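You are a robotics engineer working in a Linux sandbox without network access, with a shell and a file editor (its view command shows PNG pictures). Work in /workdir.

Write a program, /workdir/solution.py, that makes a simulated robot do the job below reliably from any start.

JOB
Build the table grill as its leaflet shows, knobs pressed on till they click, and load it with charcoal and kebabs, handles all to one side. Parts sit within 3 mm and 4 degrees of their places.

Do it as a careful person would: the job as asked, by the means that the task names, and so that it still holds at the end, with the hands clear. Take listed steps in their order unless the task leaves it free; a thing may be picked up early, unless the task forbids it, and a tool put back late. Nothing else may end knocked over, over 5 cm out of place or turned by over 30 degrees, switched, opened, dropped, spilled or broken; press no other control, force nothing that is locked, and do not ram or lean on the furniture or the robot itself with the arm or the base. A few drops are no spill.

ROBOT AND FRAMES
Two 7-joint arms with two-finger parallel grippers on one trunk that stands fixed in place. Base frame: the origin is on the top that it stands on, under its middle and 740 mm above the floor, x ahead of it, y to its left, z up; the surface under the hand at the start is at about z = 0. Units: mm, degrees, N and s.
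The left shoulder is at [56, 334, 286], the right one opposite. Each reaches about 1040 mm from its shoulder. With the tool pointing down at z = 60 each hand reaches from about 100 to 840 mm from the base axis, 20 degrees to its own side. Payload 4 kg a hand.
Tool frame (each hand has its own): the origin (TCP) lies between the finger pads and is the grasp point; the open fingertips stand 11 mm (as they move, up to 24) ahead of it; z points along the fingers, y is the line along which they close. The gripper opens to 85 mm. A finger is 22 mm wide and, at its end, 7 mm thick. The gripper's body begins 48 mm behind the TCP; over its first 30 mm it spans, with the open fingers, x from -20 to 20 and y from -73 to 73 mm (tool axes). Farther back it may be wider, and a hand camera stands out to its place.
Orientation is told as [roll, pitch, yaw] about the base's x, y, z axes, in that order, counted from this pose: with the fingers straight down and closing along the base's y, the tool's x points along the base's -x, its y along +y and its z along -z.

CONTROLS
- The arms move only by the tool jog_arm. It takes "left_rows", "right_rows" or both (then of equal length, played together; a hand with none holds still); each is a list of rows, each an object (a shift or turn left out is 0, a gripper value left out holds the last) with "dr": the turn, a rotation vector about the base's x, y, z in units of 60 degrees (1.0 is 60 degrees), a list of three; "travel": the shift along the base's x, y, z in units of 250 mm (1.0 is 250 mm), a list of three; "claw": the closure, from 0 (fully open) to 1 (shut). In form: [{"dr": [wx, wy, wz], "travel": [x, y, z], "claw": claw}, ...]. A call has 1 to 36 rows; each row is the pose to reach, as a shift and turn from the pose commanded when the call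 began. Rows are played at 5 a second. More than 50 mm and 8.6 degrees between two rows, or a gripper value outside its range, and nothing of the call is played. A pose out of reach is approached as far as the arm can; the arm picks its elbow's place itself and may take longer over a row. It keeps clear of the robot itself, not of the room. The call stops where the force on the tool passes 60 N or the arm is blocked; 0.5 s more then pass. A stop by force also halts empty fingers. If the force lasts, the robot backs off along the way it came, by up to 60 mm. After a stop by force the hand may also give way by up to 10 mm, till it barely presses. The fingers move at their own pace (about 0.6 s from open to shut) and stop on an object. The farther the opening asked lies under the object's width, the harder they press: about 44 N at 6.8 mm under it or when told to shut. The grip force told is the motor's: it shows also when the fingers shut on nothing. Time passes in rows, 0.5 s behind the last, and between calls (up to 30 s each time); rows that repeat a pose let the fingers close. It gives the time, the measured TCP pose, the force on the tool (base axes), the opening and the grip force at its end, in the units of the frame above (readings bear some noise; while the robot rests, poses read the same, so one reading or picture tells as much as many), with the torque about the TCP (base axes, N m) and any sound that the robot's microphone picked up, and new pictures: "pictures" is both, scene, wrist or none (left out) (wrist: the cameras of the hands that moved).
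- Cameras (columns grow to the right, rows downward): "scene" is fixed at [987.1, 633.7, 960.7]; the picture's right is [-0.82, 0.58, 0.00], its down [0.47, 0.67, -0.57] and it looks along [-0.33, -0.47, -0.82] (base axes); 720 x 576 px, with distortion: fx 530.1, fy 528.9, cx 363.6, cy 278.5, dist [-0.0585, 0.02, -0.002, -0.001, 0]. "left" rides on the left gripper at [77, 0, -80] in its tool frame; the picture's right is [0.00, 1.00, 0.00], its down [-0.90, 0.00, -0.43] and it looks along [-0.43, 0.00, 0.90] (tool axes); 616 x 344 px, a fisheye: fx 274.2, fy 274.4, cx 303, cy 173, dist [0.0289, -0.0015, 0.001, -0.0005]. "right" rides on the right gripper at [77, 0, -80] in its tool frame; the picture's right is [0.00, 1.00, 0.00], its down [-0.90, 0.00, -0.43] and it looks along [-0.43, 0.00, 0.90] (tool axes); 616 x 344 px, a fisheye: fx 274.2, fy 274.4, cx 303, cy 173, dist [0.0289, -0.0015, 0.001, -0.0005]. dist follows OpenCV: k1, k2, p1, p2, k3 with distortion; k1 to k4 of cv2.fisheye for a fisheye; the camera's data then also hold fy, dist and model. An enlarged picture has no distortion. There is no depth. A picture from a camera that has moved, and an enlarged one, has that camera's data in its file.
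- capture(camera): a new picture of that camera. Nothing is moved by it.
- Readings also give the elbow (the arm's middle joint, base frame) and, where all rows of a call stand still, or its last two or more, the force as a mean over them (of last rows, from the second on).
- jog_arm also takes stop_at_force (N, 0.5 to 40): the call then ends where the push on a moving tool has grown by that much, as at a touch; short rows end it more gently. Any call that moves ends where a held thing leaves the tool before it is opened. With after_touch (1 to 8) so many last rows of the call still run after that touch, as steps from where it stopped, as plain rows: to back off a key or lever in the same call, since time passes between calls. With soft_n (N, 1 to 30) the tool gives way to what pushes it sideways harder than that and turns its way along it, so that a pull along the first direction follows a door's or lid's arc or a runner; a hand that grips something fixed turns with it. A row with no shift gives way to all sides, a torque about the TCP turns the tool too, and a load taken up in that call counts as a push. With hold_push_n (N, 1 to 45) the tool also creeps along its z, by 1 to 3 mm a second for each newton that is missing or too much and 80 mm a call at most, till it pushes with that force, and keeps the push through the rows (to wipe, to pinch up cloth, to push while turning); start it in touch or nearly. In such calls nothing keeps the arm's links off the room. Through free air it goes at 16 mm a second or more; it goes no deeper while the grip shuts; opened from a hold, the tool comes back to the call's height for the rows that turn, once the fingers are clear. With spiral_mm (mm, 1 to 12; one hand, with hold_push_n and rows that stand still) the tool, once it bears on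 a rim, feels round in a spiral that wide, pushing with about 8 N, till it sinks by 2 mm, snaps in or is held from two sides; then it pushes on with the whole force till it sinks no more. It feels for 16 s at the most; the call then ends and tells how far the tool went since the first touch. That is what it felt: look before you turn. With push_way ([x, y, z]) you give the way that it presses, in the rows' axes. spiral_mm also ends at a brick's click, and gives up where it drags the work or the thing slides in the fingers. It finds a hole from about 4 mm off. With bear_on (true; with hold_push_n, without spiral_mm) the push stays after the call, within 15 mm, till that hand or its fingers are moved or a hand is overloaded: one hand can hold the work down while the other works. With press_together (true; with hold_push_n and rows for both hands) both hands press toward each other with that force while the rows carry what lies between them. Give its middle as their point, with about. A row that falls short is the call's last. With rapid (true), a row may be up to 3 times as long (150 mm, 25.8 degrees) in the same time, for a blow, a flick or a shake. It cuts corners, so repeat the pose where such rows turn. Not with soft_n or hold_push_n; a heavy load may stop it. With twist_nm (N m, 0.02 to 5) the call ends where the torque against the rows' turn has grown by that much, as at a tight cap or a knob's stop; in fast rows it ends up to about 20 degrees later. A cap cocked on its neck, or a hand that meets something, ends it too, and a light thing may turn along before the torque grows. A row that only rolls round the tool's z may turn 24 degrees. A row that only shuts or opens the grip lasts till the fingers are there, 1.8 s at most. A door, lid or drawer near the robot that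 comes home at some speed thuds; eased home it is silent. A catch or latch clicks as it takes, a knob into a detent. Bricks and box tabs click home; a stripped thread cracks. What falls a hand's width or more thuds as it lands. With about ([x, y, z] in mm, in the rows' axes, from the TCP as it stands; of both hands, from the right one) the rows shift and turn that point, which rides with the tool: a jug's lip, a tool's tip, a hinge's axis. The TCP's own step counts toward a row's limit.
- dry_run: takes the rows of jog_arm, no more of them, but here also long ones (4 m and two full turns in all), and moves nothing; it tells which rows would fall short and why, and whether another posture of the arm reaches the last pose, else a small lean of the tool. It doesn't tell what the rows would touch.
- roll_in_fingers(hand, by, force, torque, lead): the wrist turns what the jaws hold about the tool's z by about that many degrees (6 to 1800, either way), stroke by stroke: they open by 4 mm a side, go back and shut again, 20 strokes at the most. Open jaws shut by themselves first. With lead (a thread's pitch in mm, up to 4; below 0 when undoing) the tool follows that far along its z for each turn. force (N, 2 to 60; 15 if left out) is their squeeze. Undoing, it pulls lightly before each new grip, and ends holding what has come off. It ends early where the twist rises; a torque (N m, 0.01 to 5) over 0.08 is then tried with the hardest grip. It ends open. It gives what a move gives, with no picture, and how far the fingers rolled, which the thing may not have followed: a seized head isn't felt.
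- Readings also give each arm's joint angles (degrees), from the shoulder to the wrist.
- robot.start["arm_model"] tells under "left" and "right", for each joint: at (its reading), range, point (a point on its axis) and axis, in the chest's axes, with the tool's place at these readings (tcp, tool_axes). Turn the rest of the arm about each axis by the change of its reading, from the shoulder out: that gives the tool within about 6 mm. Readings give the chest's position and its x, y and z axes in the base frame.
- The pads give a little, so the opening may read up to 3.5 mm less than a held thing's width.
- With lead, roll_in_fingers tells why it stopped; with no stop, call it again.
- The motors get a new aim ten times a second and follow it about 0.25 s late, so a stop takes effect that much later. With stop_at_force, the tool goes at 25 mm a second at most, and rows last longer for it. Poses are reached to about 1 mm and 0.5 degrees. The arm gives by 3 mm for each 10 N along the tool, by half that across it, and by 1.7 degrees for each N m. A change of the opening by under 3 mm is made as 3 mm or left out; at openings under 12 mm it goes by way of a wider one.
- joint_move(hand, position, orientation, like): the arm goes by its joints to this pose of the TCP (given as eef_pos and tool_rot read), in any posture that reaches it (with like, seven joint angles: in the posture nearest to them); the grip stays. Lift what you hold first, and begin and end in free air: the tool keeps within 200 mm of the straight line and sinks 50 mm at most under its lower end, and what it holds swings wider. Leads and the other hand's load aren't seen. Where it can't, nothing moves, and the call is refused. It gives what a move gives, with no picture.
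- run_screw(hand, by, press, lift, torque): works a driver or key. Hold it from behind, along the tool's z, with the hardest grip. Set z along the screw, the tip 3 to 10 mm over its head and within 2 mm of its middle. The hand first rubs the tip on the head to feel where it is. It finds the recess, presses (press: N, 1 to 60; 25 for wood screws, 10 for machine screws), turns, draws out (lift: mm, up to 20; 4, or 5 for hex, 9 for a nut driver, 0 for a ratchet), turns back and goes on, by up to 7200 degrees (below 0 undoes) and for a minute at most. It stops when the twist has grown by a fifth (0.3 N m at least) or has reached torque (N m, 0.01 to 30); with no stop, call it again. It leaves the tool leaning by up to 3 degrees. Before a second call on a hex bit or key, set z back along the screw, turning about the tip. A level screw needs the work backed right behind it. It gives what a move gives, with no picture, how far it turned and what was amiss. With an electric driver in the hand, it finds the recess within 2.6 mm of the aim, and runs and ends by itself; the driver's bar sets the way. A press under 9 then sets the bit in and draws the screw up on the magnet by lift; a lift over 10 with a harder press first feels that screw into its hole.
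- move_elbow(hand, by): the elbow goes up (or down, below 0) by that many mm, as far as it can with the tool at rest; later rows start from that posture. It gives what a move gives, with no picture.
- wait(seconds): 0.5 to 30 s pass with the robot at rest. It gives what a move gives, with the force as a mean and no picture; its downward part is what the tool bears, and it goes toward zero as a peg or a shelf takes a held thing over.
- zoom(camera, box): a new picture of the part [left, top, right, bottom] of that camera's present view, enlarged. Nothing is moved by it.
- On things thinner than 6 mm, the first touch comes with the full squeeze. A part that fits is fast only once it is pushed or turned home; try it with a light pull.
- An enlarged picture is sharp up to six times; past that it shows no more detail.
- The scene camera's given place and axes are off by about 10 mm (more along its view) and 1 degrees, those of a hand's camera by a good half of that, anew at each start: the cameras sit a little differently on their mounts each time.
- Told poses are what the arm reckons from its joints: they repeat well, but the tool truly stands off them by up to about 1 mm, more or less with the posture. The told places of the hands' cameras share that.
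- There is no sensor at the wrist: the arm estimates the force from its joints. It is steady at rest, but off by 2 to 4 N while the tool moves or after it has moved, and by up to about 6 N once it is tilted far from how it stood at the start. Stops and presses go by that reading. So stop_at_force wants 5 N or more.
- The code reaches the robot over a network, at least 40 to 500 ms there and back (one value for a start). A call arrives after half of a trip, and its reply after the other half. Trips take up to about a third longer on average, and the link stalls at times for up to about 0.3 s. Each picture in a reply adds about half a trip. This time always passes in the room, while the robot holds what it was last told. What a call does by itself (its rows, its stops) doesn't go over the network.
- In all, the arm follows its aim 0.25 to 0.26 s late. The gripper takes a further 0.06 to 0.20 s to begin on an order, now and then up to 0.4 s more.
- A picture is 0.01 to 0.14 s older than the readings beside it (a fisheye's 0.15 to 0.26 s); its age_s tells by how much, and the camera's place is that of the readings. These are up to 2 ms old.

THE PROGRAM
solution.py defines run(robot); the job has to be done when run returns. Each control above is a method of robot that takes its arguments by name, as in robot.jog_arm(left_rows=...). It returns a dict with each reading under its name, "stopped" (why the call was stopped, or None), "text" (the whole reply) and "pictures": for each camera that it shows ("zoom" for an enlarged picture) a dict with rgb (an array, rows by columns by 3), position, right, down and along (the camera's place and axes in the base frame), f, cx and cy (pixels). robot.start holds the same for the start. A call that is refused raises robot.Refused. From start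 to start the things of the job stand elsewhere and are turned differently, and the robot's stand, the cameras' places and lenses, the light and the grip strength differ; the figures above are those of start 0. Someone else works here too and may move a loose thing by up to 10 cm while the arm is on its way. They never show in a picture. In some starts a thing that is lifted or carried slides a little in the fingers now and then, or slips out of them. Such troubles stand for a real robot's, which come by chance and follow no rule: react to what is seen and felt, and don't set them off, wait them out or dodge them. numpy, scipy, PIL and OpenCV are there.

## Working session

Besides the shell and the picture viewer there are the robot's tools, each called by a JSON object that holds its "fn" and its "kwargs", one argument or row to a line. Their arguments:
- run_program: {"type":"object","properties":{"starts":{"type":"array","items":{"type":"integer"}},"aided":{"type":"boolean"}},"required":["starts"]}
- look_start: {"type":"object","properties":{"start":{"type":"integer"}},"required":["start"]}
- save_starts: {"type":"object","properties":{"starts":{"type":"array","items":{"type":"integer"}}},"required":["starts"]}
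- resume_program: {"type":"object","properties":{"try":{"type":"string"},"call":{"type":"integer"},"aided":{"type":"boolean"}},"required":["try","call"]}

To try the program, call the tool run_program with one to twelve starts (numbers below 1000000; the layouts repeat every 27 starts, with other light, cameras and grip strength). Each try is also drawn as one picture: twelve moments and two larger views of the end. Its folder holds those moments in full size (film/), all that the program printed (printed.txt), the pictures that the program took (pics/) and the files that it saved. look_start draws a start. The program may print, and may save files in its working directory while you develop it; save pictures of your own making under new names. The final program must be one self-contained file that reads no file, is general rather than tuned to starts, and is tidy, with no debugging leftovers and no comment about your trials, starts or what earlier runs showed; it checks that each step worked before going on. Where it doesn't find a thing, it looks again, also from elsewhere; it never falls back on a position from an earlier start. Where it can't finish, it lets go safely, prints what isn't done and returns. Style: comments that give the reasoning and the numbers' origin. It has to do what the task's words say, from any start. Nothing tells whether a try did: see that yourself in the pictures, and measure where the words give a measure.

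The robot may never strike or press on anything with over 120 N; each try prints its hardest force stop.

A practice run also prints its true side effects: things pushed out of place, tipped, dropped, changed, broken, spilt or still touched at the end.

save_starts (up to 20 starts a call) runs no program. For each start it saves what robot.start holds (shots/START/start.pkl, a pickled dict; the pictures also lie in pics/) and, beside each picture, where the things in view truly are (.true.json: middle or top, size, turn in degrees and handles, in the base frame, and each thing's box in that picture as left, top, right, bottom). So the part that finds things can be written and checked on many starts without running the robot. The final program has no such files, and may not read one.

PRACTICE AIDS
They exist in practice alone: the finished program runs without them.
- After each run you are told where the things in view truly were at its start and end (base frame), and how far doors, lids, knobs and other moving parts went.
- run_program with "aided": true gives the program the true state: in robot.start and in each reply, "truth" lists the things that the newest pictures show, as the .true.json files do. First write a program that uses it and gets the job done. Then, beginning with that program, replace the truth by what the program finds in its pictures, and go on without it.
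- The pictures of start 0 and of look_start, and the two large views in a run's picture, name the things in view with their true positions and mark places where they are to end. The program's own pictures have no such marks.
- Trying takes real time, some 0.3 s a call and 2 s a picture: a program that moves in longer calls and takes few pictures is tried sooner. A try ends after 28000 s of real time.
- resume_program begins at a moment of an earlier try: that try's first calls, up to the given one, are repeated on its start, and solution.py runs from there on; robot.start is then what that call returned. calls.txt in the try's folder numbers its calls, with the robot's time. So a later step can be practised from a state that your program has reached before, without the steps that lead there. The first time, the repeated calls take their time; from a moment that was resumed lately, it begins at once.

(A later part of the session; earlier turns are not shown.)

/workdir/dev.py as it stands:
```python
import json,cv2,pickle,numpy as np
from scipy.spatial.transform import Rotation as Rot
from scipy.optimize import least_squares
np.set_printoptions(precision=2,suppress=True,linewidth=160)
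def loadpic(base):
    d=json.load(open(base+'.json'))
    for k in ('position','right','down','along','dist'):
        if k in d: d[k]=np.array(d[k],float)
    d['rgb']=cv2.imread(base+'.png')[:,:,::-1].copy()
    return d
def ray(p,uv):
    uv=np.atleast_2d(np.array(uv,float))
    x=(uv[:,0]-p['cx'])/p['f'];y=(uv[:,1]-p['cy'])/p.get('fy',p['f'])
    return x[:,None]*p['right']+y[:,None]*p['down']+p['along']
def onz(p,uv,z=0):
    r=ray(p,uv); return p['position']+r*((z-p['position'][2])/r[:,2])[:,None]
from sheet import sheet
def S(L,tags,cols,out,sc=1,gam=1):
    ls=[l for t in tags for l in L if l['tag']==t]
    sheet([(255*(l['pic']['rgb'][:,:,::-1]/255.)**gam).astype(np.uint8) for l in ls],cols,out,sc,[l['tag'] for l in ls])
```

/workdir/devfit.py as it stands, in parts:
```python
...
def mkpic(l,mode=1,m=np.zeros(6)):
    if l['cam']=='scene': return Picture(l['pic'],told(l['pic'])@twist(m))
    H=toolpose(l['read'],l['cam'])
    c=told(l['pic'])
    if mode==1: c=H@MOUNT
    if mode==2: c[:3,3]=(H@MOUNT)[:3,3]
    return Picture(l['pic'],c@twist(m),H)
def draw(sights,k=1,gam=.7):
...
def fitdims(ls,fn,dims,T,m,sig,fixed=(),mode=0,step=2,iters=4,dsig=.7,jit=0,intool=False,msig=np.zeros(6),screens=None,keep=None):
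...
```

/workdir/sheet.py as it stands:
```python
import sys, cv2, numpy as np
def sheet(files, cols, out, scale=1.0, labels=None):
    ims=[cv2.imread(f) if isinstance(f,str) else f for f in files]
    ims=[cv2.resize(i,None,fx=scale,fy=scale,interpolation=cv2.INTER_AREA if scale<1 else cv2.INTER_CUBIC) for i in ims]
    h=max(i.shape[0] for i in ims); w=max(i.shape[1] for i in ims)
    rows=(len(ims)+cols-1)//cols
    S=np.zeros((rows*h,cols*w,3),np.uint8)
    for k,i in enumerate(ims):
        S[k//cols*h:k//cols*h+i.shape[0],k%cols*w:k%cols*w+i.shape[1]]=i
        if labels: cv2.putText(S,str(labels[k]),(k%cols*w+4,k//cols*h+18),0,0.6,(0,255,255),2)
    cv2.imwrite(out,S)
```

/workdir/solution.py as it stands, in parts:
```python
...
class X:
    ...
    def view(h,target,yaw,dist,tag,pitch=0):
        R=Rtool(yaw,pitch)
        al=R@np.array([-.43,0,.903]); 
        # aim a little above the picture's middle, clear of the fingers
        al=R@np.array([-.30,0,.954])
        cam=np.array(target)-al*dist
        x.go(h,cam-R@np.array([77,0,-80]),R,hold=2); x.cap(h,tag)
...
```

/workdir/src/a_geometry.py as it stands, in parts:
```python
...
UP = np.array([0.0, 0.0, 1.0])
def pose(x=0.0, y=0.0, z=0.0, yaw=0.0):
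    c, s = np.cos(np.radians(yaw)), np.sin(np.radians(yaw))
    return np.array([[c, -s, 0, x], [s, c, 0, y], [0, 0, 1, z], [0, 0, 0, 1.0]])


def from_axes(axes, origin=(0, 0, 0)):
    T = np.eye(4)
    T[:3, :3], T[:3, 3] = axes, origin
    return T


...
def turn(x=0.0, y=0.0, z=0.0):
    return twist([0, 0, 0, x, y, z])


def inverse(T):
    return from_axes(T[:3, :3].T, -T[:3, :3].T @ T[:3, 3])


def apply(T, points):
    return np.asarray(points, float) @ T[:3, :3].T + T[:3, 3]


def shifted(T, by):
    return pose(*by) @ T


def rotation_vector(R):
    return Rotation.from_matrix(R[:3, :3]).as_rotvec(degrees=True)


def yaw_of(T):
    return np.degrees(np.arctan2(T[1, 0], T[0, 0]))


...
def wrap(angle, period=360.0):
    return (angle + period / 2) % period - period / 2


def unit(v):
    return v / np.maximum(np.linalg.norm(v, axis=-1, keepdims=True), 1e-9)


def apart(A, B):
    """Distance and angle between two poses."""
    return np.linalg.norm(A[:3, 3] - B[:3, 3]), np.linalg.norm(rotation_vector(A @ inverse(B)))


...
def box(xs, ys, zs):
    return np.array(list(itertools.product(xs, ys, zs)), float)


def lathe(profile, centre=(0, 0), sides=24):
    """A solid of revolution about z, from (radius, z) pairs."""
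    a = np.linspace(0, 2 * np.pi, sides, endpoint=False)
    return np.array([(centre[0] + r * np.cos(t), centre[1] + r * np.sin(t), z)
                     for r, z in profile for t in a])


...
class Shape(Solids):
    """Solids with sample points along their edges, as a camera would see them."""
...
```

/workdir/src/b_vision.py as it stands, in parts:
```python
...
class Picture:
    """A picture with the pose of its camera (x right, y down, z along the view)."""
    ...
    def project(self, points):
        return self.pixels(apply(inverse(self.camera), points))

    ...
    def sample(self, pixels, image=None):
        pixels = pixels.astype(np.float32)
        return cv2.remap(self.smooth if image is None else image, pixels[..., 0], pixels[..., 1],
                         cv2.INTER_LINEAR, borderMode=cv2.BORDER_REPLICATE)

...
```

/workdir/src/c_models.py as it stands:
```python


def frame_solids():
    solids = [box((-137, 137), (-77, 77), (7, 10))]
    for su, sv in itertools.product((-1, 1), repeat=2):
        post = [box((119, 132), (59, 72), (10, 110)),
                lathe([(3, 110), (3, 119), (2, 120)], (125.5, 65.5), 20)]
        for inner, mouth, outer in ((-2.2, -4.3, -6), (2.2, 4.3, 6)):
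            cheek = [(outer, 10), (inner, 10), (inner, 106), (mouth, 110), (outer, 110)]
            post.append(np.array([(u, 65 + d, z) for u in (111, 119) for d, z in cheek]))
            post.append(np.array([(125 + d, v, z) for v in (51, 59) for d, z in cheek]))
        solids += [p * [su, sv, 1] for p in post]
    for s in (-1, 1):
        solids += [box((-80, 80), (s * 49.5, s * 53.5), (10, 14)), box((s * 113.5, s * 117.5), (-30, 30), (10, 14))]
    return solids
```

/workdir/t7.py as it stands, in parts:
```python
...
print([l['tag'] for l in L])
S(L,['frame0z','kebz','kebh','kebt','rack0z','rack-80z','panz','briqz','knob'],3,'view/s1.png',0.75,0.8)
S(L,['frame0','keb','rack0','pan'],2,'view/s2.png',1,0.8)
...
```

View /workdir/view/s1.png

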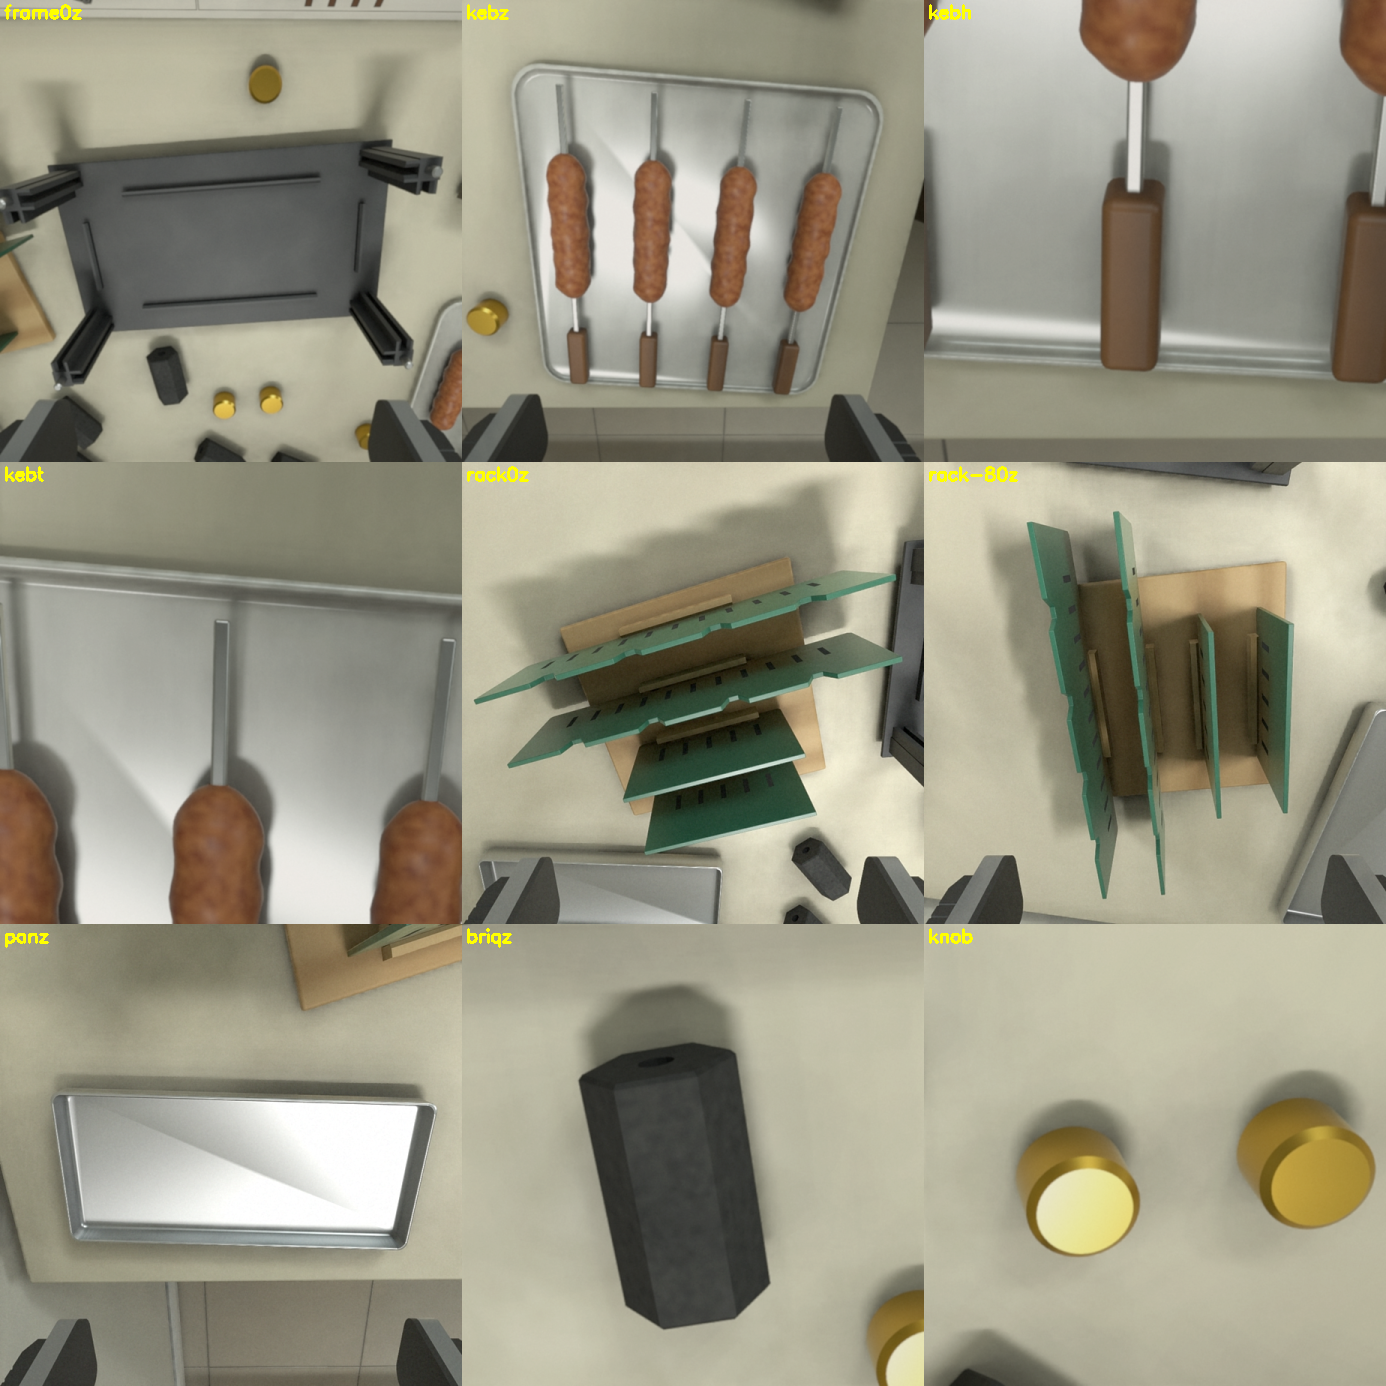

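View /workdir/view/s2.png

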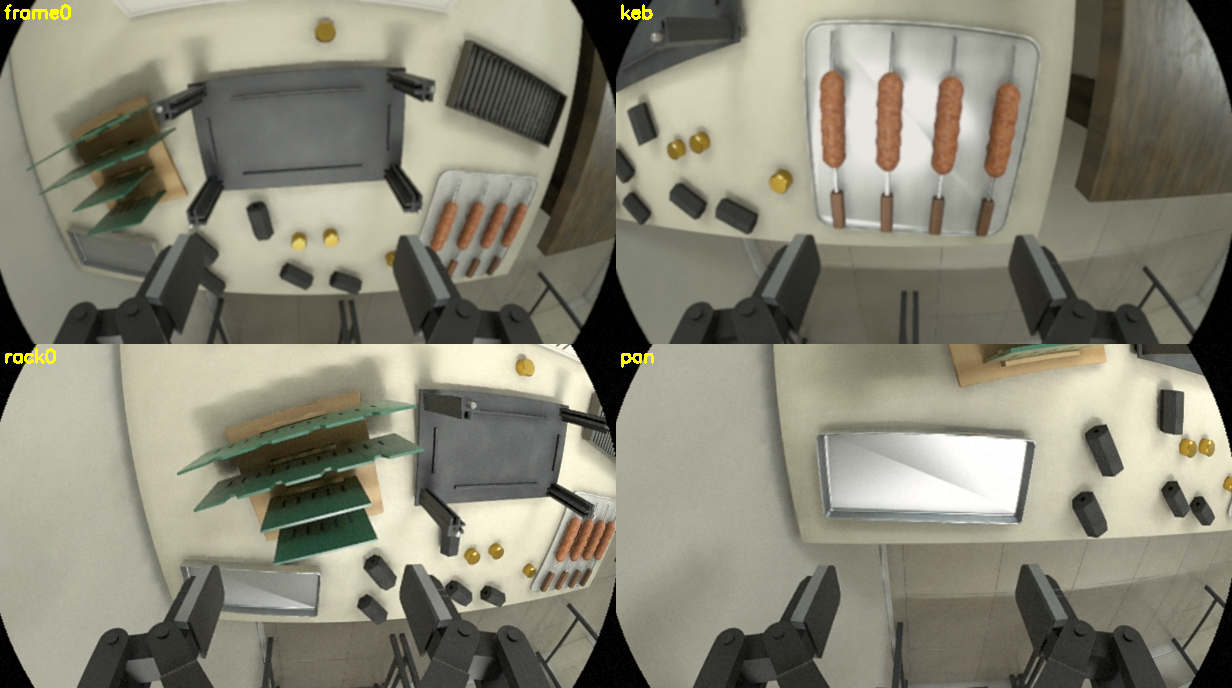

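```bash
cd /workdir; cat t5.py | head -70; echo ------; cat t6.py | head -60; ls runs/005_start0 runs/005_start0/pics | head -30; head -5 runs/005_start0/calls.txt; df -h . | tail -1
```

```text
from devfit import *
L=pickle.load(open('runs/005_start0/log.pkl','rb'))
D={l['tag']:l for l in L}
im=D['above']['pic']['rgb']
hsv=cv2.cvtColor(im,cv2.COLOR_RGB2HSV)
n,lab,st,c=cv2.connectedComponentsWithStats(((hsv[...,0]>15)&(hsv[...,0]<26)&(hsv[...,1]>130)&(hsv[...,2]>90)).astype(np.uint8))
K=np.array([c[i] for i in range(1,n) if st[i,4]>300 and 200<c[i][1]<450]);K=K[np.argsort(K[:,0]+K[:,1]*3)];print(K)
k=5
dst=np.array([(-125,-65),(125,-65),(-125,65),(125,65)])*k+[150*k,135*k]
H=cv2.getPerspectiveTransform(K.astype(np.float32),dst.astype(np.float32))
o=cv2.warpPerspective((255*(im[:,:,::-1]/255.)**.6).astype(np.uint8),H,(300*k,235*k),flags=cv2.INTER_CUBIC)
g=o.copy()
for u in range(-140,141,10):
    cv2.line(g,((u+150)*k,0),((u+150)*k,2000),(0,255,255),1);cv2.putText(o,str(u),((u+150)*k-12,15),0,.45,(0,0,255),1)
for v in range(-130,100,10):
    cv2.line(g,(0,(v+135)*k),(2000,(v+135)*k),(0,255,255),1);cv2.putText(o,str(v),(0,(v+135)*k),0,.45,(0,0,255),1)
cv2.imwrite('view/s1.png',cv2.addWeighted(o,.8,g,.2,0))
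------
from devfit import *
ims=[];lab=[]
for s in (0,3,4,7,8,13,15,19,22,23,24,26):
    st=pickle.load(open(f'shots/{s}/start.pkl','rb'))
    p=Picture(st['pictures']['scene'],told(st['pictures']['scene']))
    im=p.rgb[:,:,::-1].copy()
    def poly(P,c):
        P=np.array(P,float);Q=np.vstack([np.linspace(a,b,20) for a,b in zip(P,np.roll(P,-1,0))])
        cv2.polylines(im,[p.project(Q).round().astype(np.int32)],True,c,1)
    poly([(347,-129,0),(347,289,0),(196,289,257),(196,-129,257)],(0,0,255))
    poly([(150,-430,0),(850,-430,0),(850,580,0),(150,580,0)],(255,0,0))
    poly([(150,-450,-740),(1500,-450,-740)],(255,0,255))
    ims.append(im);lab.append(s)
sheet(ims,4,'view/s1.png',.68,lab)
runs/005_start0:
calls.txt
film
film.png
log.pkl
pics
printed.txt
solution.py

runs/005_start0/pics:
000_left.json
000_left.png
000_right.json
000_right.png
000_scene.json
000_scene.png
003_left.json
003_left.png
004_zoom.json
004_zoom.png
005_zoom.json
005_zoom.png
006_zoom.json
006_zoom.png
007_zoom.json
007_zoom.png
008_zoom.json
008_zoom.png
011_left.json
011_left.png
1 1.9 s jog_arm
2 3.9 s jog_arm
3 4.0 s capture
4 4.2 s zoom
5 4.4 s zoom
/dev/vda        252G  1.7G   80G   3% /
```

```bash
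cd /workdir; cat > t8.py <<'E'
from dev import *
for s in range(13):
    o=[]
    for k in (s,s+27):
        T=json.load(open(f'shots/{k}/pics/000_scene.true.json'))['things']
        st=pickle.load(open(f'shots/{k}/start.pkl','rb'))
        f=[t for t in T if 'frame' in t['name']][0];p=[t for t in T if 'pan' in t['name']][0]
        o.append((f['centre'],f['yaw'],p['centre'],np.round(st['pictures']['scene']['position']).tolist(),round(st['pictures']['scene']['f'])))
    print(s,*o)
P=np.array([[*pickle.load(open(f'shots/{k}/start.pkl','rb'))['pictures']['scene']['position']] for k in range(40)]);print(P.min(0),P.max(0))
for h in ('left','right'):
    P=np.array([[*st[h+'_eef_pos'],*st[h+'_tool_rot'],st[h+'_joint angles'][6]] for st in (pickle.load(open(f'shots/{k}/start.pkl','rb')) for k in range(40))]);print(P.min(0),P.max(0))
st=pickle.load(open(f'shots/0/start.pkl','rb'));print(st.keys());print(st['arm_model'])
E
python t8.py
```

```text
0 ([524.0, 100.0, 60.0], 94.0, [761.0, -270.0, 10.0], [987.0, 634.0, 961.0], 530) ([524.0, 100.0, 60.0], 94.0, [761.0, -269.0, 10.0], [1026.0, 848.0, 719.0], 604)
1 ([552.0, 88.0, 60.0], 91.0, [733.0, -227.0, 10.0], [1138.0, 809.0, 1208.0], 748) ([552.0, 88.0, 60.0], 91.0, [733.0, -227.0, 10.0], [865.0, 779.0, 855.0], 573)
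2 ([524.0, 92.0, 60.0], 97.0, [754.0, -221.0, 10.0], [1048.0, 608.0, 923.0], 567) ([524.0, 92.0, 60.0], 97.0, [754.0, -221.0, 10.0], [1148.0, 591.0, 872.0], 598)
3 ([496.0, 108.0, 60.0], -91.0, [777.0, -235.0, 10.0], [852.0, 876.0, 699.0], 589) ([496.0, 108.0, 60.0], -91.0, [777.0, -235.0, 10.0], [1075.0, 759.0, 707.0], 599)
4 ([551.0, 76.0, 60.0], 84.0, [760.0, -193.0, 10.0], [1028.0, 579.0, 960.0], 626) ([551.0, 76.0, 60.0], 84.0, [760.0, -193.0, 10.0], [1289.0, 668.0, 670.0], 620)
5 ([550.0, 94.0, 60.0], 90.0, [751.0, -252.0, 10.0], [1148.0, 567.0, 946.0], 627) ([550.0, 94.0, 60.0], 90.0, [751.0, -251.0, 10.0], [1008.0, 709.0, 922.0], 606)
6 ([550.0, 80.0, 60.0], 90.0, [720.0, -277.0, 10.0], [1216.0, 686.0, 807.0], 622) ([550.0, 80.0, 60.0], 90.0, [720.0, -277.0, 10.0], [1097.0, 496.0, 1019.0], 625)
7 ([554.0, 63.0, 60.0], 90.0, [752.0, -245.0, 10.0], [1236.0, 1079.0, 873.0], 748) ([554.0, 63.0, 60.0], 90.0, [752.0, -245.0, 10.0], [1137.0, 1123.0, 884.0], 748)
8 ([565.0, 109.0, 60.0], 90.0, [698.0, -279.0, 10.0], [1210.0, 555.0, 867.0], 673) ([565.0, 109.0, 60.0], 90.0, [698.0, -279.0, 10.0], [1072.0, 538.0, 991.0], 664)
9 ([582.0, 99.0, 60.0], 89.0, [754.0, -233.0, 10.0], [1032.0, 762.0, 725.0], 564) ([582.0, 99.0, 60.0], 89.0, [754.0, -233.0, 10.0], [1130.0, 596.0, 816.0], 568)
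10 ([536.0, 64.0, 60.0], 89.0, [744.0, -276.0, 10.0], [1176.0, 1106.0, 939.0], 748) ([536.0, 64.0, 60.0], 89.0, [744.0, -276.0, 10.0], [1542.0, 1184.0, 1246.0], 748)
11 ([554.0, 97.0, 60.0], 87.0, [750.0, -291.0, 10.0], [1204.0, 551.0, 887.0], 646) ([554.0, 97.0, 60.0], 87.0, [750.0, -291.0, 10.0], [1194.0, 543.0, 900.0], 604)
12 ([563.0, 101.0, 60.0], 91.0, [770.0, -292.0, 10.0], [1081.0, 563.0, 994.0], 589) ([563.0, 101.0, 60.0], 91.0, [770.0, -292.0, 10.0], [1188.0, 1055.0, 992.0], 748)
[847.1 496.1 670.2] [1680.9 1242.7 1441.5]
[339.5 148.8 265.   -0.2  -0.1  -0.4 122. ] [507.7 300.1 371.4   0.1   0.2   0.3 163.1]
[ 362.9 -194.7  264.4   -0.1   -0.1   -0.1  137.3] [450.9 -81.7 371.5   0.1   0.1   0.2 146. ]
dict_keys(['stopped', 'text', 't', 'left_eef_pos', 'left_tool_rot', 'left_force', 'left_ft_torque', 'left_finger_gap', 'left_grasp_force', 'left_joint angles', 'left_elbow', 'right_eef_pos', 'right_tool_rot', 'right_force', 'right_ft_torque', 'right_finger_gap', 'right_grasp_force', 'right_joint angles', 'right_elbow', 'chest position', 'chest axes', 'pictures', 'arm_model'])
{'left': {'at': [-41.16, 29.49, -71.87, 92.39, 28.46, 78.98, 145.97], 'range': [[-175.0, 175.0], [-126.0, 126.0], [-175.0, 175.0], [2.0, 145.0], [-175.0, 175.0], [-117.0, 117.0], [-175.0, 175.0]], 'point': [[60.0, 330.0, -128.3], [56.5, 334.0, 0.0], [130.2, 407.0, 183.2], [205.5, 470.2, 369.3], [372.4, 350.6, 332.8], [458.4, 292.1, 312.8], [458.6, 291.8, 145.3]], 'axis': [[0.0, 0.0, -1.0], [-0.6582, 0.7528, 0.0], [0.3706, 0.324, 0.8705], [0.418, 0.7788, -0.4678], [0.8133, -0.5502, -0.1893], [0.5604, 0.8282, 0.0002], [0.0017, -0.0009, -1.0]], 'slides': [False, False, False, False, False, False, False], 'tcp': [458.8, 291.7, 3.3], 'tool_axes': [[-1.0, 0.0008, -0.0017], [0.0008, 1.0, -0.0009], [0.0017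, -0.0009, -1.0]]}, 'right': {'at': [24.27, 12.1, -18.61, 81.66, 3.84, 86.85, 137.31], 'range': [[-175.0, 175.0], [-126.0, 126.0], [-175.0, 175.0], [2.0, 145.0], [-175.0, 175.0], [-117.0, 117.0], [-175.0, 175.0]], 'point': [[60.0, -330.0, -128.3], [62.2, -334.9, 0.0], [105.0, -322.6, 205.7], [141.0, -299.8, 411.9], [289.6, -153.9, 400.9], [367.2, -82.1, 395.1], [367.1, -81.9, 227.6]], 'axis': [[0.0, 0.0, 1.0], [-0.411, 0.9116, 0.0], [-0.1911, -0.0862, -0.9778], [-0.6739, 0.7358, 0.0669], [-0.7338, -0.6771, 0.0548], [-0.6781, 0.7349, 0.0001], [-0.0001, -0.0002, 1.0]], 'slides': [False, False, False, False, False, False, False], 'tcp': [367.1, -81.9, 85.6], 'tool_axes': [[-1.0, -0.0001, -0.0001], [-0.0001, 1.0, 0.0002], [0.0001, 0.0002, -1.0]]}}
```

```bash
cd /workdir; cat > t9.py <<'E'
from devfit import *
L=pickle.load(open('runs/005_start0/log.pkl','rb'))
D={l['tag']:l for l in L}
mL=[0.99,-3.55,3.0,0.1,0.45,-0.19];mR=[-3.3,0.3,-8.8,-0.56,-0.66,-0.18]
def rect(tag,m,T,z,ur,vr,k=4,gam=.8):
    p=mkpic(D[tag],0,m)
    u,v=np.meshgrid(np.arange(ur[0],ur[1],1/k),np.arange(vr[0],vr[1],1/k))
    im=p.sample(p.project(apply(T,np.dstack([u,v,0*u+z]))),p.rgb)
    o=(255*(im[:,:,::-1]/255.)**gam).astype(np.uint8);g=o.copy()
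    for a in range(ur[0],ur[1],10):
        cv2.line(g,((a-ur[0])*k,0),((a-ur[0])*k,3000),(0,255,255),1)
        if a%20==0:cv2.putText(o,str(a),((a-ur[0])*k-12,15),0,.4,(0,0,255),1)
    for a in range(vr[0],vr[1],10):
        cv2.line(g,(0,(a-vr[0])*k),(3000,(a-vr[0])*k),(0,255,255),1);cv2.putText(o,str(a),(0,(a-vr[0])*k),0,.4,(0,0,255),1)
    return cv2.addWeighted(o,.85,g,.15,0)
a=rect('kebz',mL,pose(704,421,0,-4),14,(-140,140),(-140,140),3)
b=rect('rack-80z',mR,pose(567.5,-175,0,106),10,(-140,140),(-120,120),3)
c=rect('rack0z',mR,pose(567.5,-175,0,106),10,(-140,140),(-120,120),3)
d=rect('kebh',mL,pose(702,393,0,-4),22,(10,120),(-30,30),7)
sheet([a,b,c,d],2,'view/s1.png',.9)
E
python t9.py
```

```text
(no output)
```

View /workdir/view/s1.png

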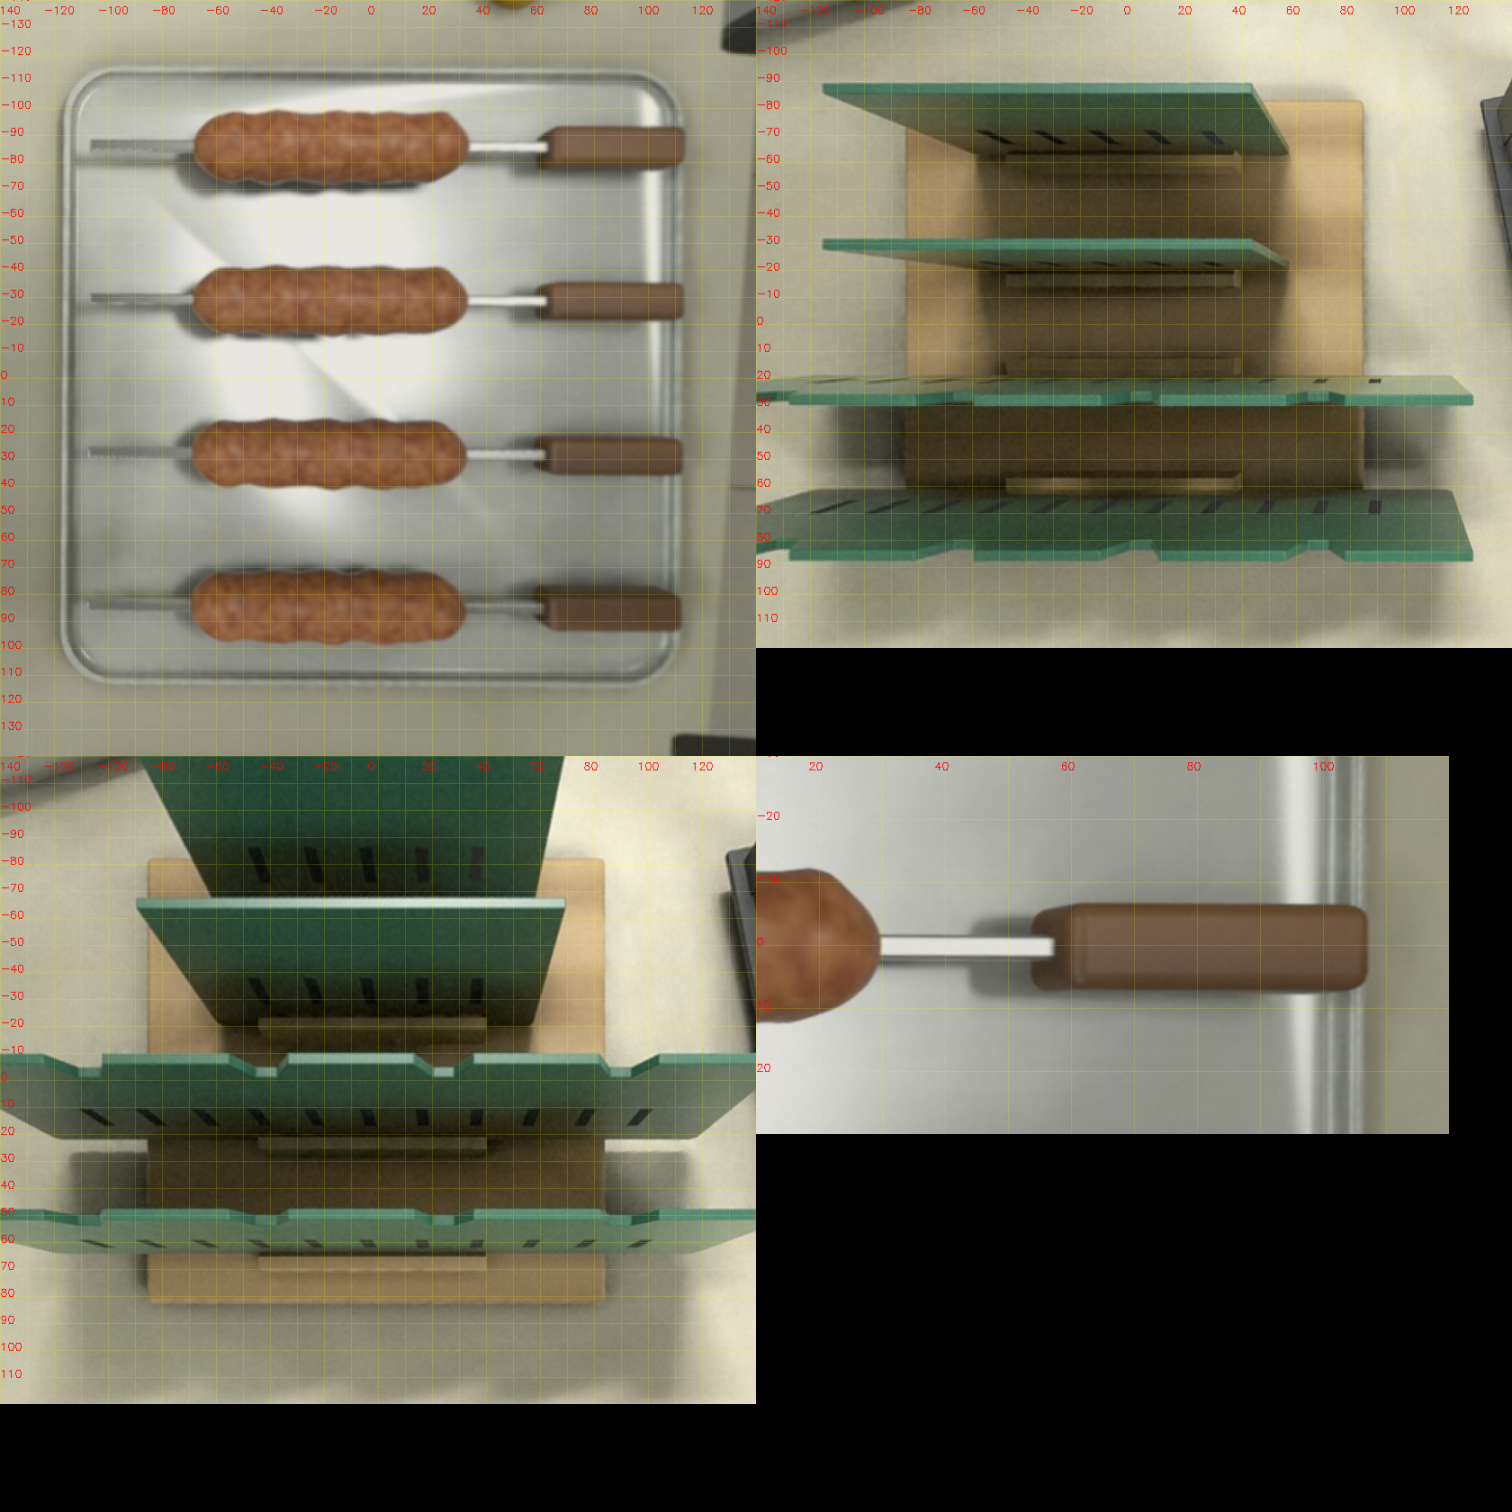

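```bash
cd /workdir; cat > t10.py <<'E'
from devfit import *
L=pickle.load(open('runs/005_start0/log.pkl','rb'))
D={l['tag']:l for l in L}
mL=[0.99,-3.55,3.0,0.1,0.45,-0.19]
def keb(h0=59,h1=107,hw=7,hh=7,c=1.2,sw=1.5,sh=1.5,tip=-107,m0=-69,m1=31,r=11.8,e=12,re=4):
    H=np.vstack([box((h0+c,h1-c),(-hw+c,hw-c),(-hh,hh)),box((h0+c,h1-c),(-hw,hw),(-hh+c,hh-c)),box((h0,h1),(-hw+c,hw-c),(-hh+c,hh-c))])
    M=lathe([(re,m0),(r*.8,m0+e*.45),(r,m0+e),(r,m1-e),(r*.8,m1-e*.45),(re,m1)])[:,[2,0,1]]
    return [H,box((tip,h0),(-sw,sw),(-sh,sh)),M]
import inspect
dims={k:v.default for k,v in inspect.signature(keb).parameters.items()}
ims=[]
for T in (pose(702,393,16,-4),pose(706,449,16,-4)):
    f=fitdims([D[t] for t in ('kebz','kebh','kebt')],keb,dims,T,mL,[2,2,0,0,0,1],fixed=('e','re','c'),iters=6)
    ims+=draw(f.sights)
sheet(ims,3,'view/s1.png',.8)
E
python t10.py
```

```text
[702.58 392.42  16.  ] -3.59 0.0 sup 0.93 {'h0': 60.11, 'h1': 107.6, 'hw': 6.85, 'hh': 5.68, 'c': 1.2, 'sw': 1.4, 'sh': 0.63, 'tip': -106.95, 'm0': -69.16, 'm1': 30.08, 'r': 12.3, 'e': 12.0, 're': 4.0} 
[706.   448.62  16.  ] -3.48 0.0 sup 0.96 {'h0': 59.85, 'h1': 107.22, 'hw': 7.1, 'hh': 6.25, 'c': 1.2, 'sw': 1.59, 'sh': 0.46, 'tip': -106.81, 'm0': -69.02, 'm1': 30.17, 'r': 12.21, 'e': 12.0, 're': 4.0} 
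```

View /workdir/view/s1.png

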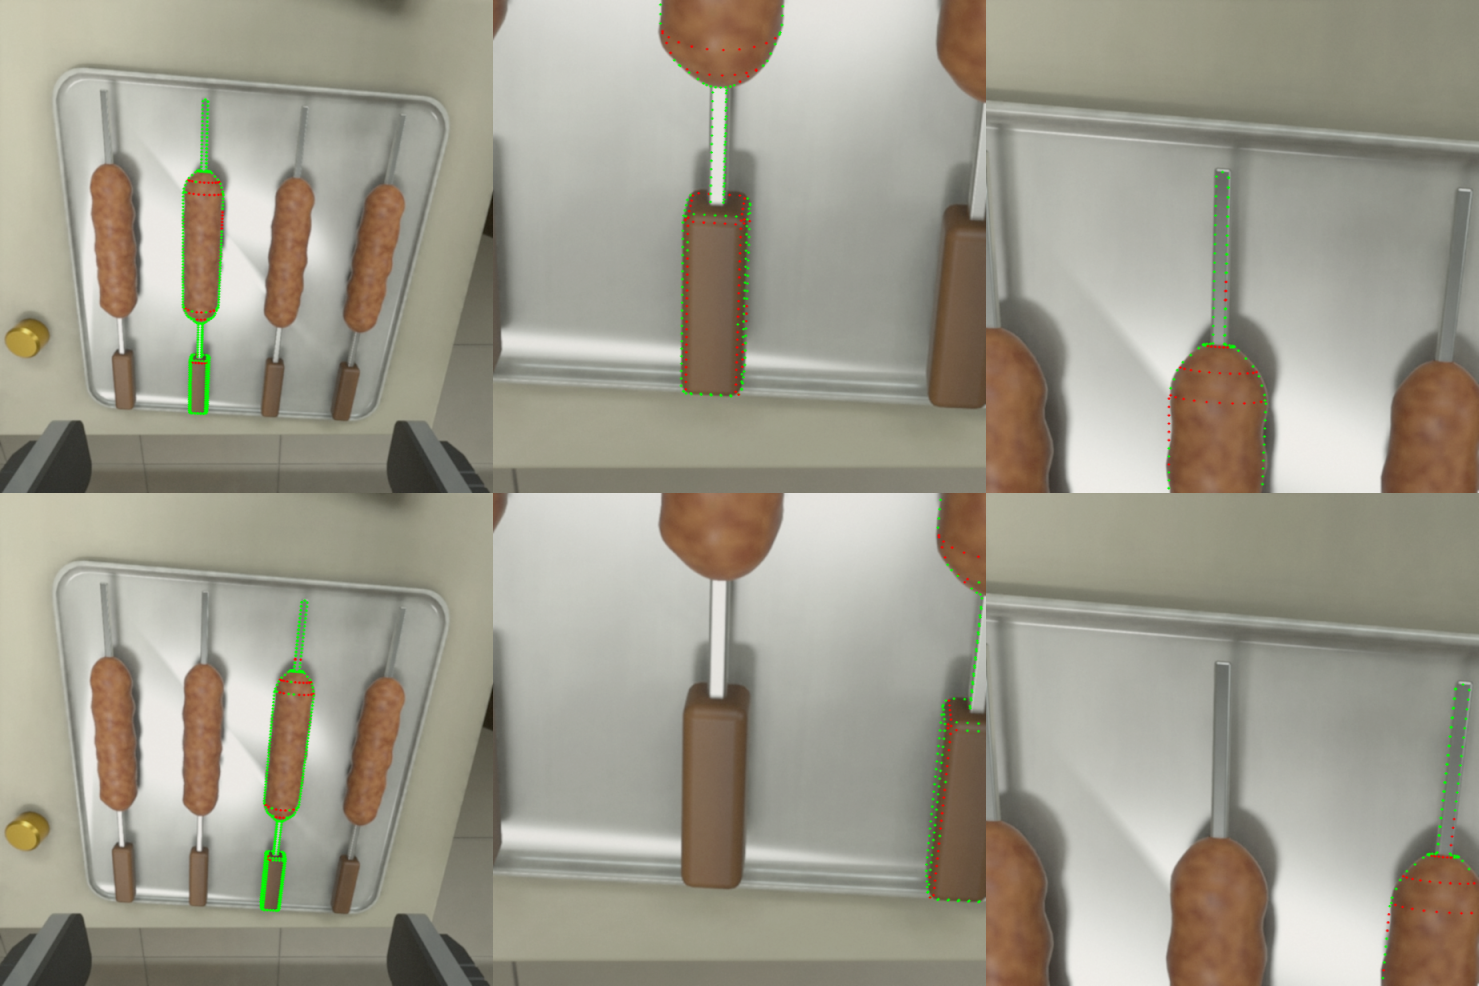

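```bash
cd /workdir; cat > src/c_models.py <<'E'


# ----------------------------------------------------------------------------
# The parts, as measured in enlarged pictures. A part's frame has its origin
# under its middle, x along its length and z up.
# ----------------------------------------------------------------------------
def four_ways(*solids):
    return [s * [sx, sy, 1] for s in solids for sx in (-1, 1) for sy in (-1, 1)]


def rim(half_length, half_width, thick, zs):
    long = box((-half_length, half_length), (half_width - thick, half_width), zs)
    short = box((half_length - thick, half_length), (-half_width, half_width), zs)
    return [long, long * [1, -1, 1], short, short * [-1, 1, 1]]


def rounded_box(xs, ys, zs, bevel):
    spans = np.array([xs, ys, zs], float)
    return np.vstack([box(*(spans + np.outer(np.arange(3) != k, [bevel, -bevel]))) for k in range(3)])


def prism(outline, axis, ends):
    """An outline in the plane across an axis, drawn out along that axis."""
    return np.vstack([np.insert(np.array(outline, float), axis, e, 1) for e in ends])


PLATE_TOP, POST_TOP, PIN_TOP = 17.5, 109.0, 120.0
PIN_X, PIN_Y = 125.0, 65.0  # the walls' middle planes cross at the pins
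WALL_HEIGHT, NOTCH_DEPTH, NOTCHES = 90.0, 12.0, (-75.0, -25.0, 25.0, 75.0)


def frame_shape():
    parts = [box((119, 132), (59, 72), (PLATE_TOP, POST_TOP)),
             lathe([(3, POST_TOP), (3, PIN_TOP - 1), (2, PIN_TOP)], (PIN_X, PIN_Y), 20)]
    for side in (-1, 1):
        # A slot is 4.3 mm wide, with a mouth of 8.5 mm, between cheeks 8 mm long.
        cheek = np.array([(6, PLATE_TOP), (2.15, PLATE_TOP), (2.15, POST_TOP - 2),
                          (4.25, POST_TOP), (6, POST_TOP)]) * [side, 1]
        parts += [prism(cheek + [PIN_Y, 0], 0, (111, 119)), prism(cheek + [PIN_X, 0], 1, (51, 59))]
    rails = [box((-80.5, 80.5), (50.4, 53.4), (PLATE_TOP, 21)),
             box((114.2, 117.2), (-30.3, 30.3), (PLATE_TOP, 21))]
    plate = box((-137, 137), (-77, 77), (16, PLATE_TOP))
    return Shape([plate, *rails, *(r * [-1, -1, 1] for r in rails), *four_ways(*parts)])


def off_corners(points, _):
    """The corners of pan and grate are round, unlike the boxes that stand for them."""
    return (np.abs(points[:, 0]) < 105) | (np.abs(points[:, 1]) < 41)


def wall_shape(length, notches):
    """A plate 3 mm thick; a notch is 16 mm wide at its top and 6 mm at its foot."""
    half, low = length / 2, WALL_HEIGHT - NOTCH_DEPTH if notches else WALL_HEIGHT
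    outlines = [[(-half, 0), (half, 0), (half, low), (-half, low)]]
    if notches:
        lefts = [(-half, -half)] + [(n + 3, n + 8) for n in notches]
        rights = [(n - 3, n - 8) for n in notches] + [(half, half)]
        outlines += [[(a, low), (b, WALL_HEIGHT), (d, WALL_HEIGHT), (c, low)]
                     for (a, b), (c, d) in zip(lefts, rights)]
    return Shape([prism(o, 1, (-1.5, 1.5)) for o in outlines], 1.5,
                 lambda p, t: (np.abs(t[:, 1]) > 0.5) | (np.round(p @ [1, 0, 1] / 1.5) % 2 == 0))


def kebab_shape():
    """The handle is at +x; the meat is centred on the origin, the skewer 12 mm up."""
    profile = [(4, -49.5), (9.8, -44), (12.2, -37.5), (12.2, 37.5), (9.8, 44), (4, 49.5)]
    shape = Shape([rounded_box((79, 126.5), (-7, 7), (6, 18), 1.2),
                   box((-87.5, 79), (-1.5, 1.5), (11.2, 12.8)),
                   lathe(profile)[:, [2, 0, 1]] + [0, 0, 12]], 3.0)
    shape.creased[:] = False  # all is rounded or thin, so only outlines show
    return shape


HEXAGON = [(16.5 * np.cos(a), 14.3 + 16.5 * np.sin(a)) for a in np.radians(range(0, 360, 60))]
SHAPES = {
    "frame": frame_shape(),
    "pan": Shape(rim(112, 48, 1.6, (0, 20)) + [box((-112, 112), (-48, 48), (0, 1.6))], keep=off_corners),
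    "grate": Shape(rim(112, 48, 3, (6, 26)) + [box((-112, 112), (-48, 48), (6, 10.5))], keep=off_corners),
    "long wall": wall_shape(235, NOTCHES),
    "short wall": wall_shape(116, ()),
    "knob": Shape([lathe([(12.5, 0), (12.5, 16.15), (10.65, 18)], sides=32)]),
    "briquette": Shape([prism(HEXAGON, 0, (-27, 27))], 2.0),
    "kebab": kebab_shape(),
}

# ----------------------------------------------------------------------------
# The gripper, in the tool's frame.
# ----------------------------------------------------------------------------
DOWN = np.diag([-1.0, 1.0, -1.0, 1.0])  # the tool at roll, pitch and yaw 0
FULL_GAP, PAD_THICK, PAD_HALF = 85.0, 6.6, 11.0
# The hand camera as drawn: at [77, 0, -80], leaning 25.5 degrees toward the fingers.
MOUNT = pose(77, 0, -80) @ turn(y=-25.5) @ turn(z=90)


def tips_ahead(gap):
    """How far the fingertips stand ahead of the TCP; they swing out as they close."""
    return np.interp(gap, (0, 17, 34, 47, 59, 72, 85), (24.2, 24.2, 23.5, 21.9, 19.6, 16.1, 11.4))


def pads(gap):
    tip, r = tips_ahead(gap), 4.9
    arc = [(PAD_HALF - r + r * np.cos(a), tip - r + r * np.sin(a)) for a in np.radians(range(0, 91, 15))]
    outline = [(s * x, z) for x, z in arc + [(PAD_HALF, tip - 37.2)] for s in (-1, 1)]
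    return [prism(outline, 1, (s * gap / 2, s * (gap / 2 + PAD_THICK))) for s in (-1, 1)]
E
cat > src/d_hand.py <<'E'


# ----------------------------------------------------------------------------
# An arm with its gripper and camera.
# ----------------------------------------------------------------------------
def told_camera(data):
    return from_axes(np.c_[data["right"], data["down"], data["along"]], data["position"])


def lean_and_yaw(T):
    """Split a tool's orientation into a turn about the vertical and a lean after it."""
    axis = np.cross(-UP, T[:3, 2])
    lean = unit(axis) * np.degrees(np.arctan2(np.linalg.norm(axis), -T[2, 2]))
    return lean, yaw_of(turn(*-lean) @ T @ DOWN)


def tool_at(point, yaw, lean=(0, 0, 0)):
    return shifted(turn(*lean) @ pose(yaw=yaw) @ DOWN, point)


def zoom_box(lens, camera, points, margin):
    """The part of a camera's picture that holds the points, or None if they are out of view."""
    pixels = lens.pixels(apply(inverse(camera), points))
    low = np.clip(pixels.min(0) - margin, 0, lens.size)
    high = np.clip(pixels.max(0) + margin, 0, lens.size)
    return [*map(float, low), *map(float, high)] if (high - low).min() > 8 else None


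class Hand:
    UPPER_ARM, FOREARM, WRIST_TO_TCP = 420.8, 314.3, 309.5  # from the arm model's joints
    ROW_SHIFT, ROW_TURN = 47.0, 8.2  # a little under what one row may do

    def __init__(self, robot, side):
        self.robot, self.side = robot, side
        model, chest = robot.start["arm_model"][side], np.array(robot.start["chest position"])
        self.shoulder = chest + [*model["point"][0][:2], model["point"][1][2]]
        self.roll_sense = -np.sign(np.dot(model["axis"][6], np.array(model["tool_axes"])[:, 2]))
        self.mount, self.bias = MOUNT.copy(), np.zeros(3)
        self.read(robot.start)
        self.lens = self._picture(robot.start["pictures"][side])

    def read(self, reply):
        value = lambda name: np.array(reply[f"{self.side}_{name}"], float)
        axes = Rotation.from_euler("xyz", value("tool_rot"), degrees=True).as_matrix()
        self.pose = from_axes(axes, value("eef_pos") + self.bias) @ DOWN
        self.gap, self.force = float(value("finger_gap")), value("force")
        self.joints, self.elbow = value("joint angles"), value("elbow")
        self.stopped, self.text = reply["stopped"], reply["text"]

    # --- pictures ---
    def _picture(self, data):
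        # The camera's told place has finer digits than the tool's, so it refines that.
        exact = told_camera(data) @ inverse(MOUNT)
        self.bias += exact[:3, 3] - self.pose[:3, 3]
        self.pose = exact
        return Picture(data, exact @ self.mount, exact)

    def capture(self):
        return self._picture(self.robot.capture(camera=self.side)["pictures"][self.side])

    def zoom(self, points, margin=8):
        part = zoom_box(self.lens, self.pose @ self.mount, points, margin)
        if part is None:
            return self.capture()
        return self._picture(self.robot.zoom(camera=self.side, box=part)["pictures"]["zoom"])

    # --- posture ---
    def posture(self, T):
        """Elbow, wrist, the wrist's bend and its roll for a tool pose, with the elbow up.

        The roll runs from 0 to 360; the last joint's stops lie at its ends, where
        the hand's camera faces the shoulder."""
        wrist = T[:3, 3] - self.WRIST_TO_TCP * T[:3, 2]
        line, span = unit(wrist - self.shoulder), np.linalg.norm(wrist - self.shoulder)
        along = min((self.UPPER_ARM ** 2 - self.FOREARM ** 2 + span ** 2) / (2 * span), self.UPPER_ARM)
        elbow = self.shoulder + along * line + np.sqrt(self.UPPER_ARM ** 2 - along ** 2) * unit(UP - line[2] * line)
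        back = unit(elbow - wrist) @ T[:3, :3]
        return elbow, wrist, np.degrees(np.arccos(-back[2])), np.degrees(np.arctan2(back[1], back[0])) % 360

    def sweep(self, start, end, roll=None):
        """Poses from start to end in steps of one row, turning the way round that
        keeps the last joint off its stops."""
        (lean_a, yaw_a), (lean_b, yaw_b) = lean_and_yaw(start), lean_and_yaw(end)
        (_, wrist_a, _, roll_a), (_, wrist_b, _, roll_b) = self.posture(start), self.posture(end)
        if roll is not None:
            roll_a = roll + wrap(roll_a - roll)
        swing = [np.degrees(np.arctan2(*(w - self.shoulder)[1::-1])) for w in (wrist_a, wrist_b)]
        about = roll_b - roll_a + swing[1] - swing[0]
        yaw_b = yaw_a + about + wrap(yaw_b - yaw_a - about)
        count = int(1 + max(apart(start, end)[0] / self.ROW_SHIFT,
                            np.hypot(yaw_b - yaw_a, np.linalg.norm(lean_b - lean_a)) / self.ROW_TURN))
        a, b = np.r_[start[:3, 3], yaw_a, lean_a], np.r_[end[:3, 3], yaw_b, lean_b]
        return [tool_at(v[:3], v[3], v[4:]) for v in np.linspace(a, b, count + 1)[1:]]

    @property
    def roll(self):
        return 180 + self.roll_sense * self.joints[6]

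    # --- motion ---
    def line(self, start, end, step=ROW_SHIFT):
        """Poses along a straight line, with the shortest turn."""
        shift, spin = end[:3, 3] - start[:3, 3], rotation_vector(end @ inverse(start))
        count = int(1 + max(np.linalg.norm(shift) / step, np.linalg.norm(spin) / self.ROW_TURN))
        return [from_axes(turn(*spin * k)[:3, :3] @ start[:3, :3], start[:3, 3] + shift * k)
                for k in np.linspace(0, 1, count + 1)[1:]]

    def play(self, poses, gap=None, **options):
        """Go through the poses. False if a call was stopped."""
        poses, self.heard = list(poses), ""
        while poses:
            # After a call the tool may lag its last row, so the next begins from where it is.
            poses = self.line(self.pose, poses[0]) + poses[1:]
            rows = [{"travel": ((T[:3, 3] - self.pose[:3, 3]) / 250).tolist(),
                     "dr": (rotation_vector(T @ inverse(self.pose)) / 60).tolist()} for T in poses[:36]]
            if gap is not None:
                for row in rows:
                    row["claw"] = float(np.clip(1 - gap / FULL_GAP, 0, 1))
            self.read(self.robot.jog_arm(**{self.side + "_rows": rows}, **options))
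            self.heard += self.text
            if self.stopped:
                return False
            poses = poses[36:]
        return True

    def move(self, end, gap=None, step=ROW_SHIFT, **options):
        return self.play(self.line(self.pose, end, step), gap, **options)

    def set_gap(self, gap):
        self.play([self.pose] * 2, gap)
E
cat > build.py <<'E'
import sys,glob
parts=sorted(glob.glob('src/*.py'))
if len(sys.argv)>1 and sys.argv[1]=='--only': 
    parts=[p for p in parts if p[4] in sys.argv[2]]; extra=sys.argv[3:]
else: extra=sys.argv[1:]
open('solution.py','w').write(''.join(open(p).read() for p in parts)+''.join('\n\n'+open(p).read() for p in extra))
E
python - <<'E'
from devfit import *
print(MOUNT)
exec(open('src/c_models.py').read());print(MOUNT)
for k,s in SHAPES.items():print(k,len(s.points),len(s.planes))
L=pickle.load(open('runs/005_start0/log.pkl','rb'))
D={l['tag']:l for l in L}
mL=[0.99,-3.55,3.0,0.1,0.45,-0.19]
p=mkpic(D['frame0z'],0,mL)
d=dict(D['frame0z']['pic']);d.update(position=p.camera[:3,3],right=p.camera[:3,0],down=p.camera[:3,1],along=p.camera[:3,2])
print(onz(d,np.array([(265,83),(224,404),(271,399),(366,436)])/.75,12))
E
```

```text
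[[  0.    -0.9   -0.43  77.  ]
 [  1.     0.     0.     0.  ]
 [  0.    -0.43   0.9  -80.  ]
 [  0.     0.     0.     1.  ]]
[[  0.    -0.9   -0.43  77.  ]
 [  1.     0.     0.     0.  ]
 [  0.    -0.43   0.9  -80.  ]
 [  0.     0.     0.     1.  ]]
frame 2208 29
pan 288 5
grate 288 5
long wall 492 6
short wall 284 1
knob 256 1
briquette 258 1
kebab 1224 3
[[398.26 128.57  12.  ]
 [700.95  97.7   12.  ]
 [694.06 148.11  12.  ]
 [745.93 258.22  12.  ]]
```

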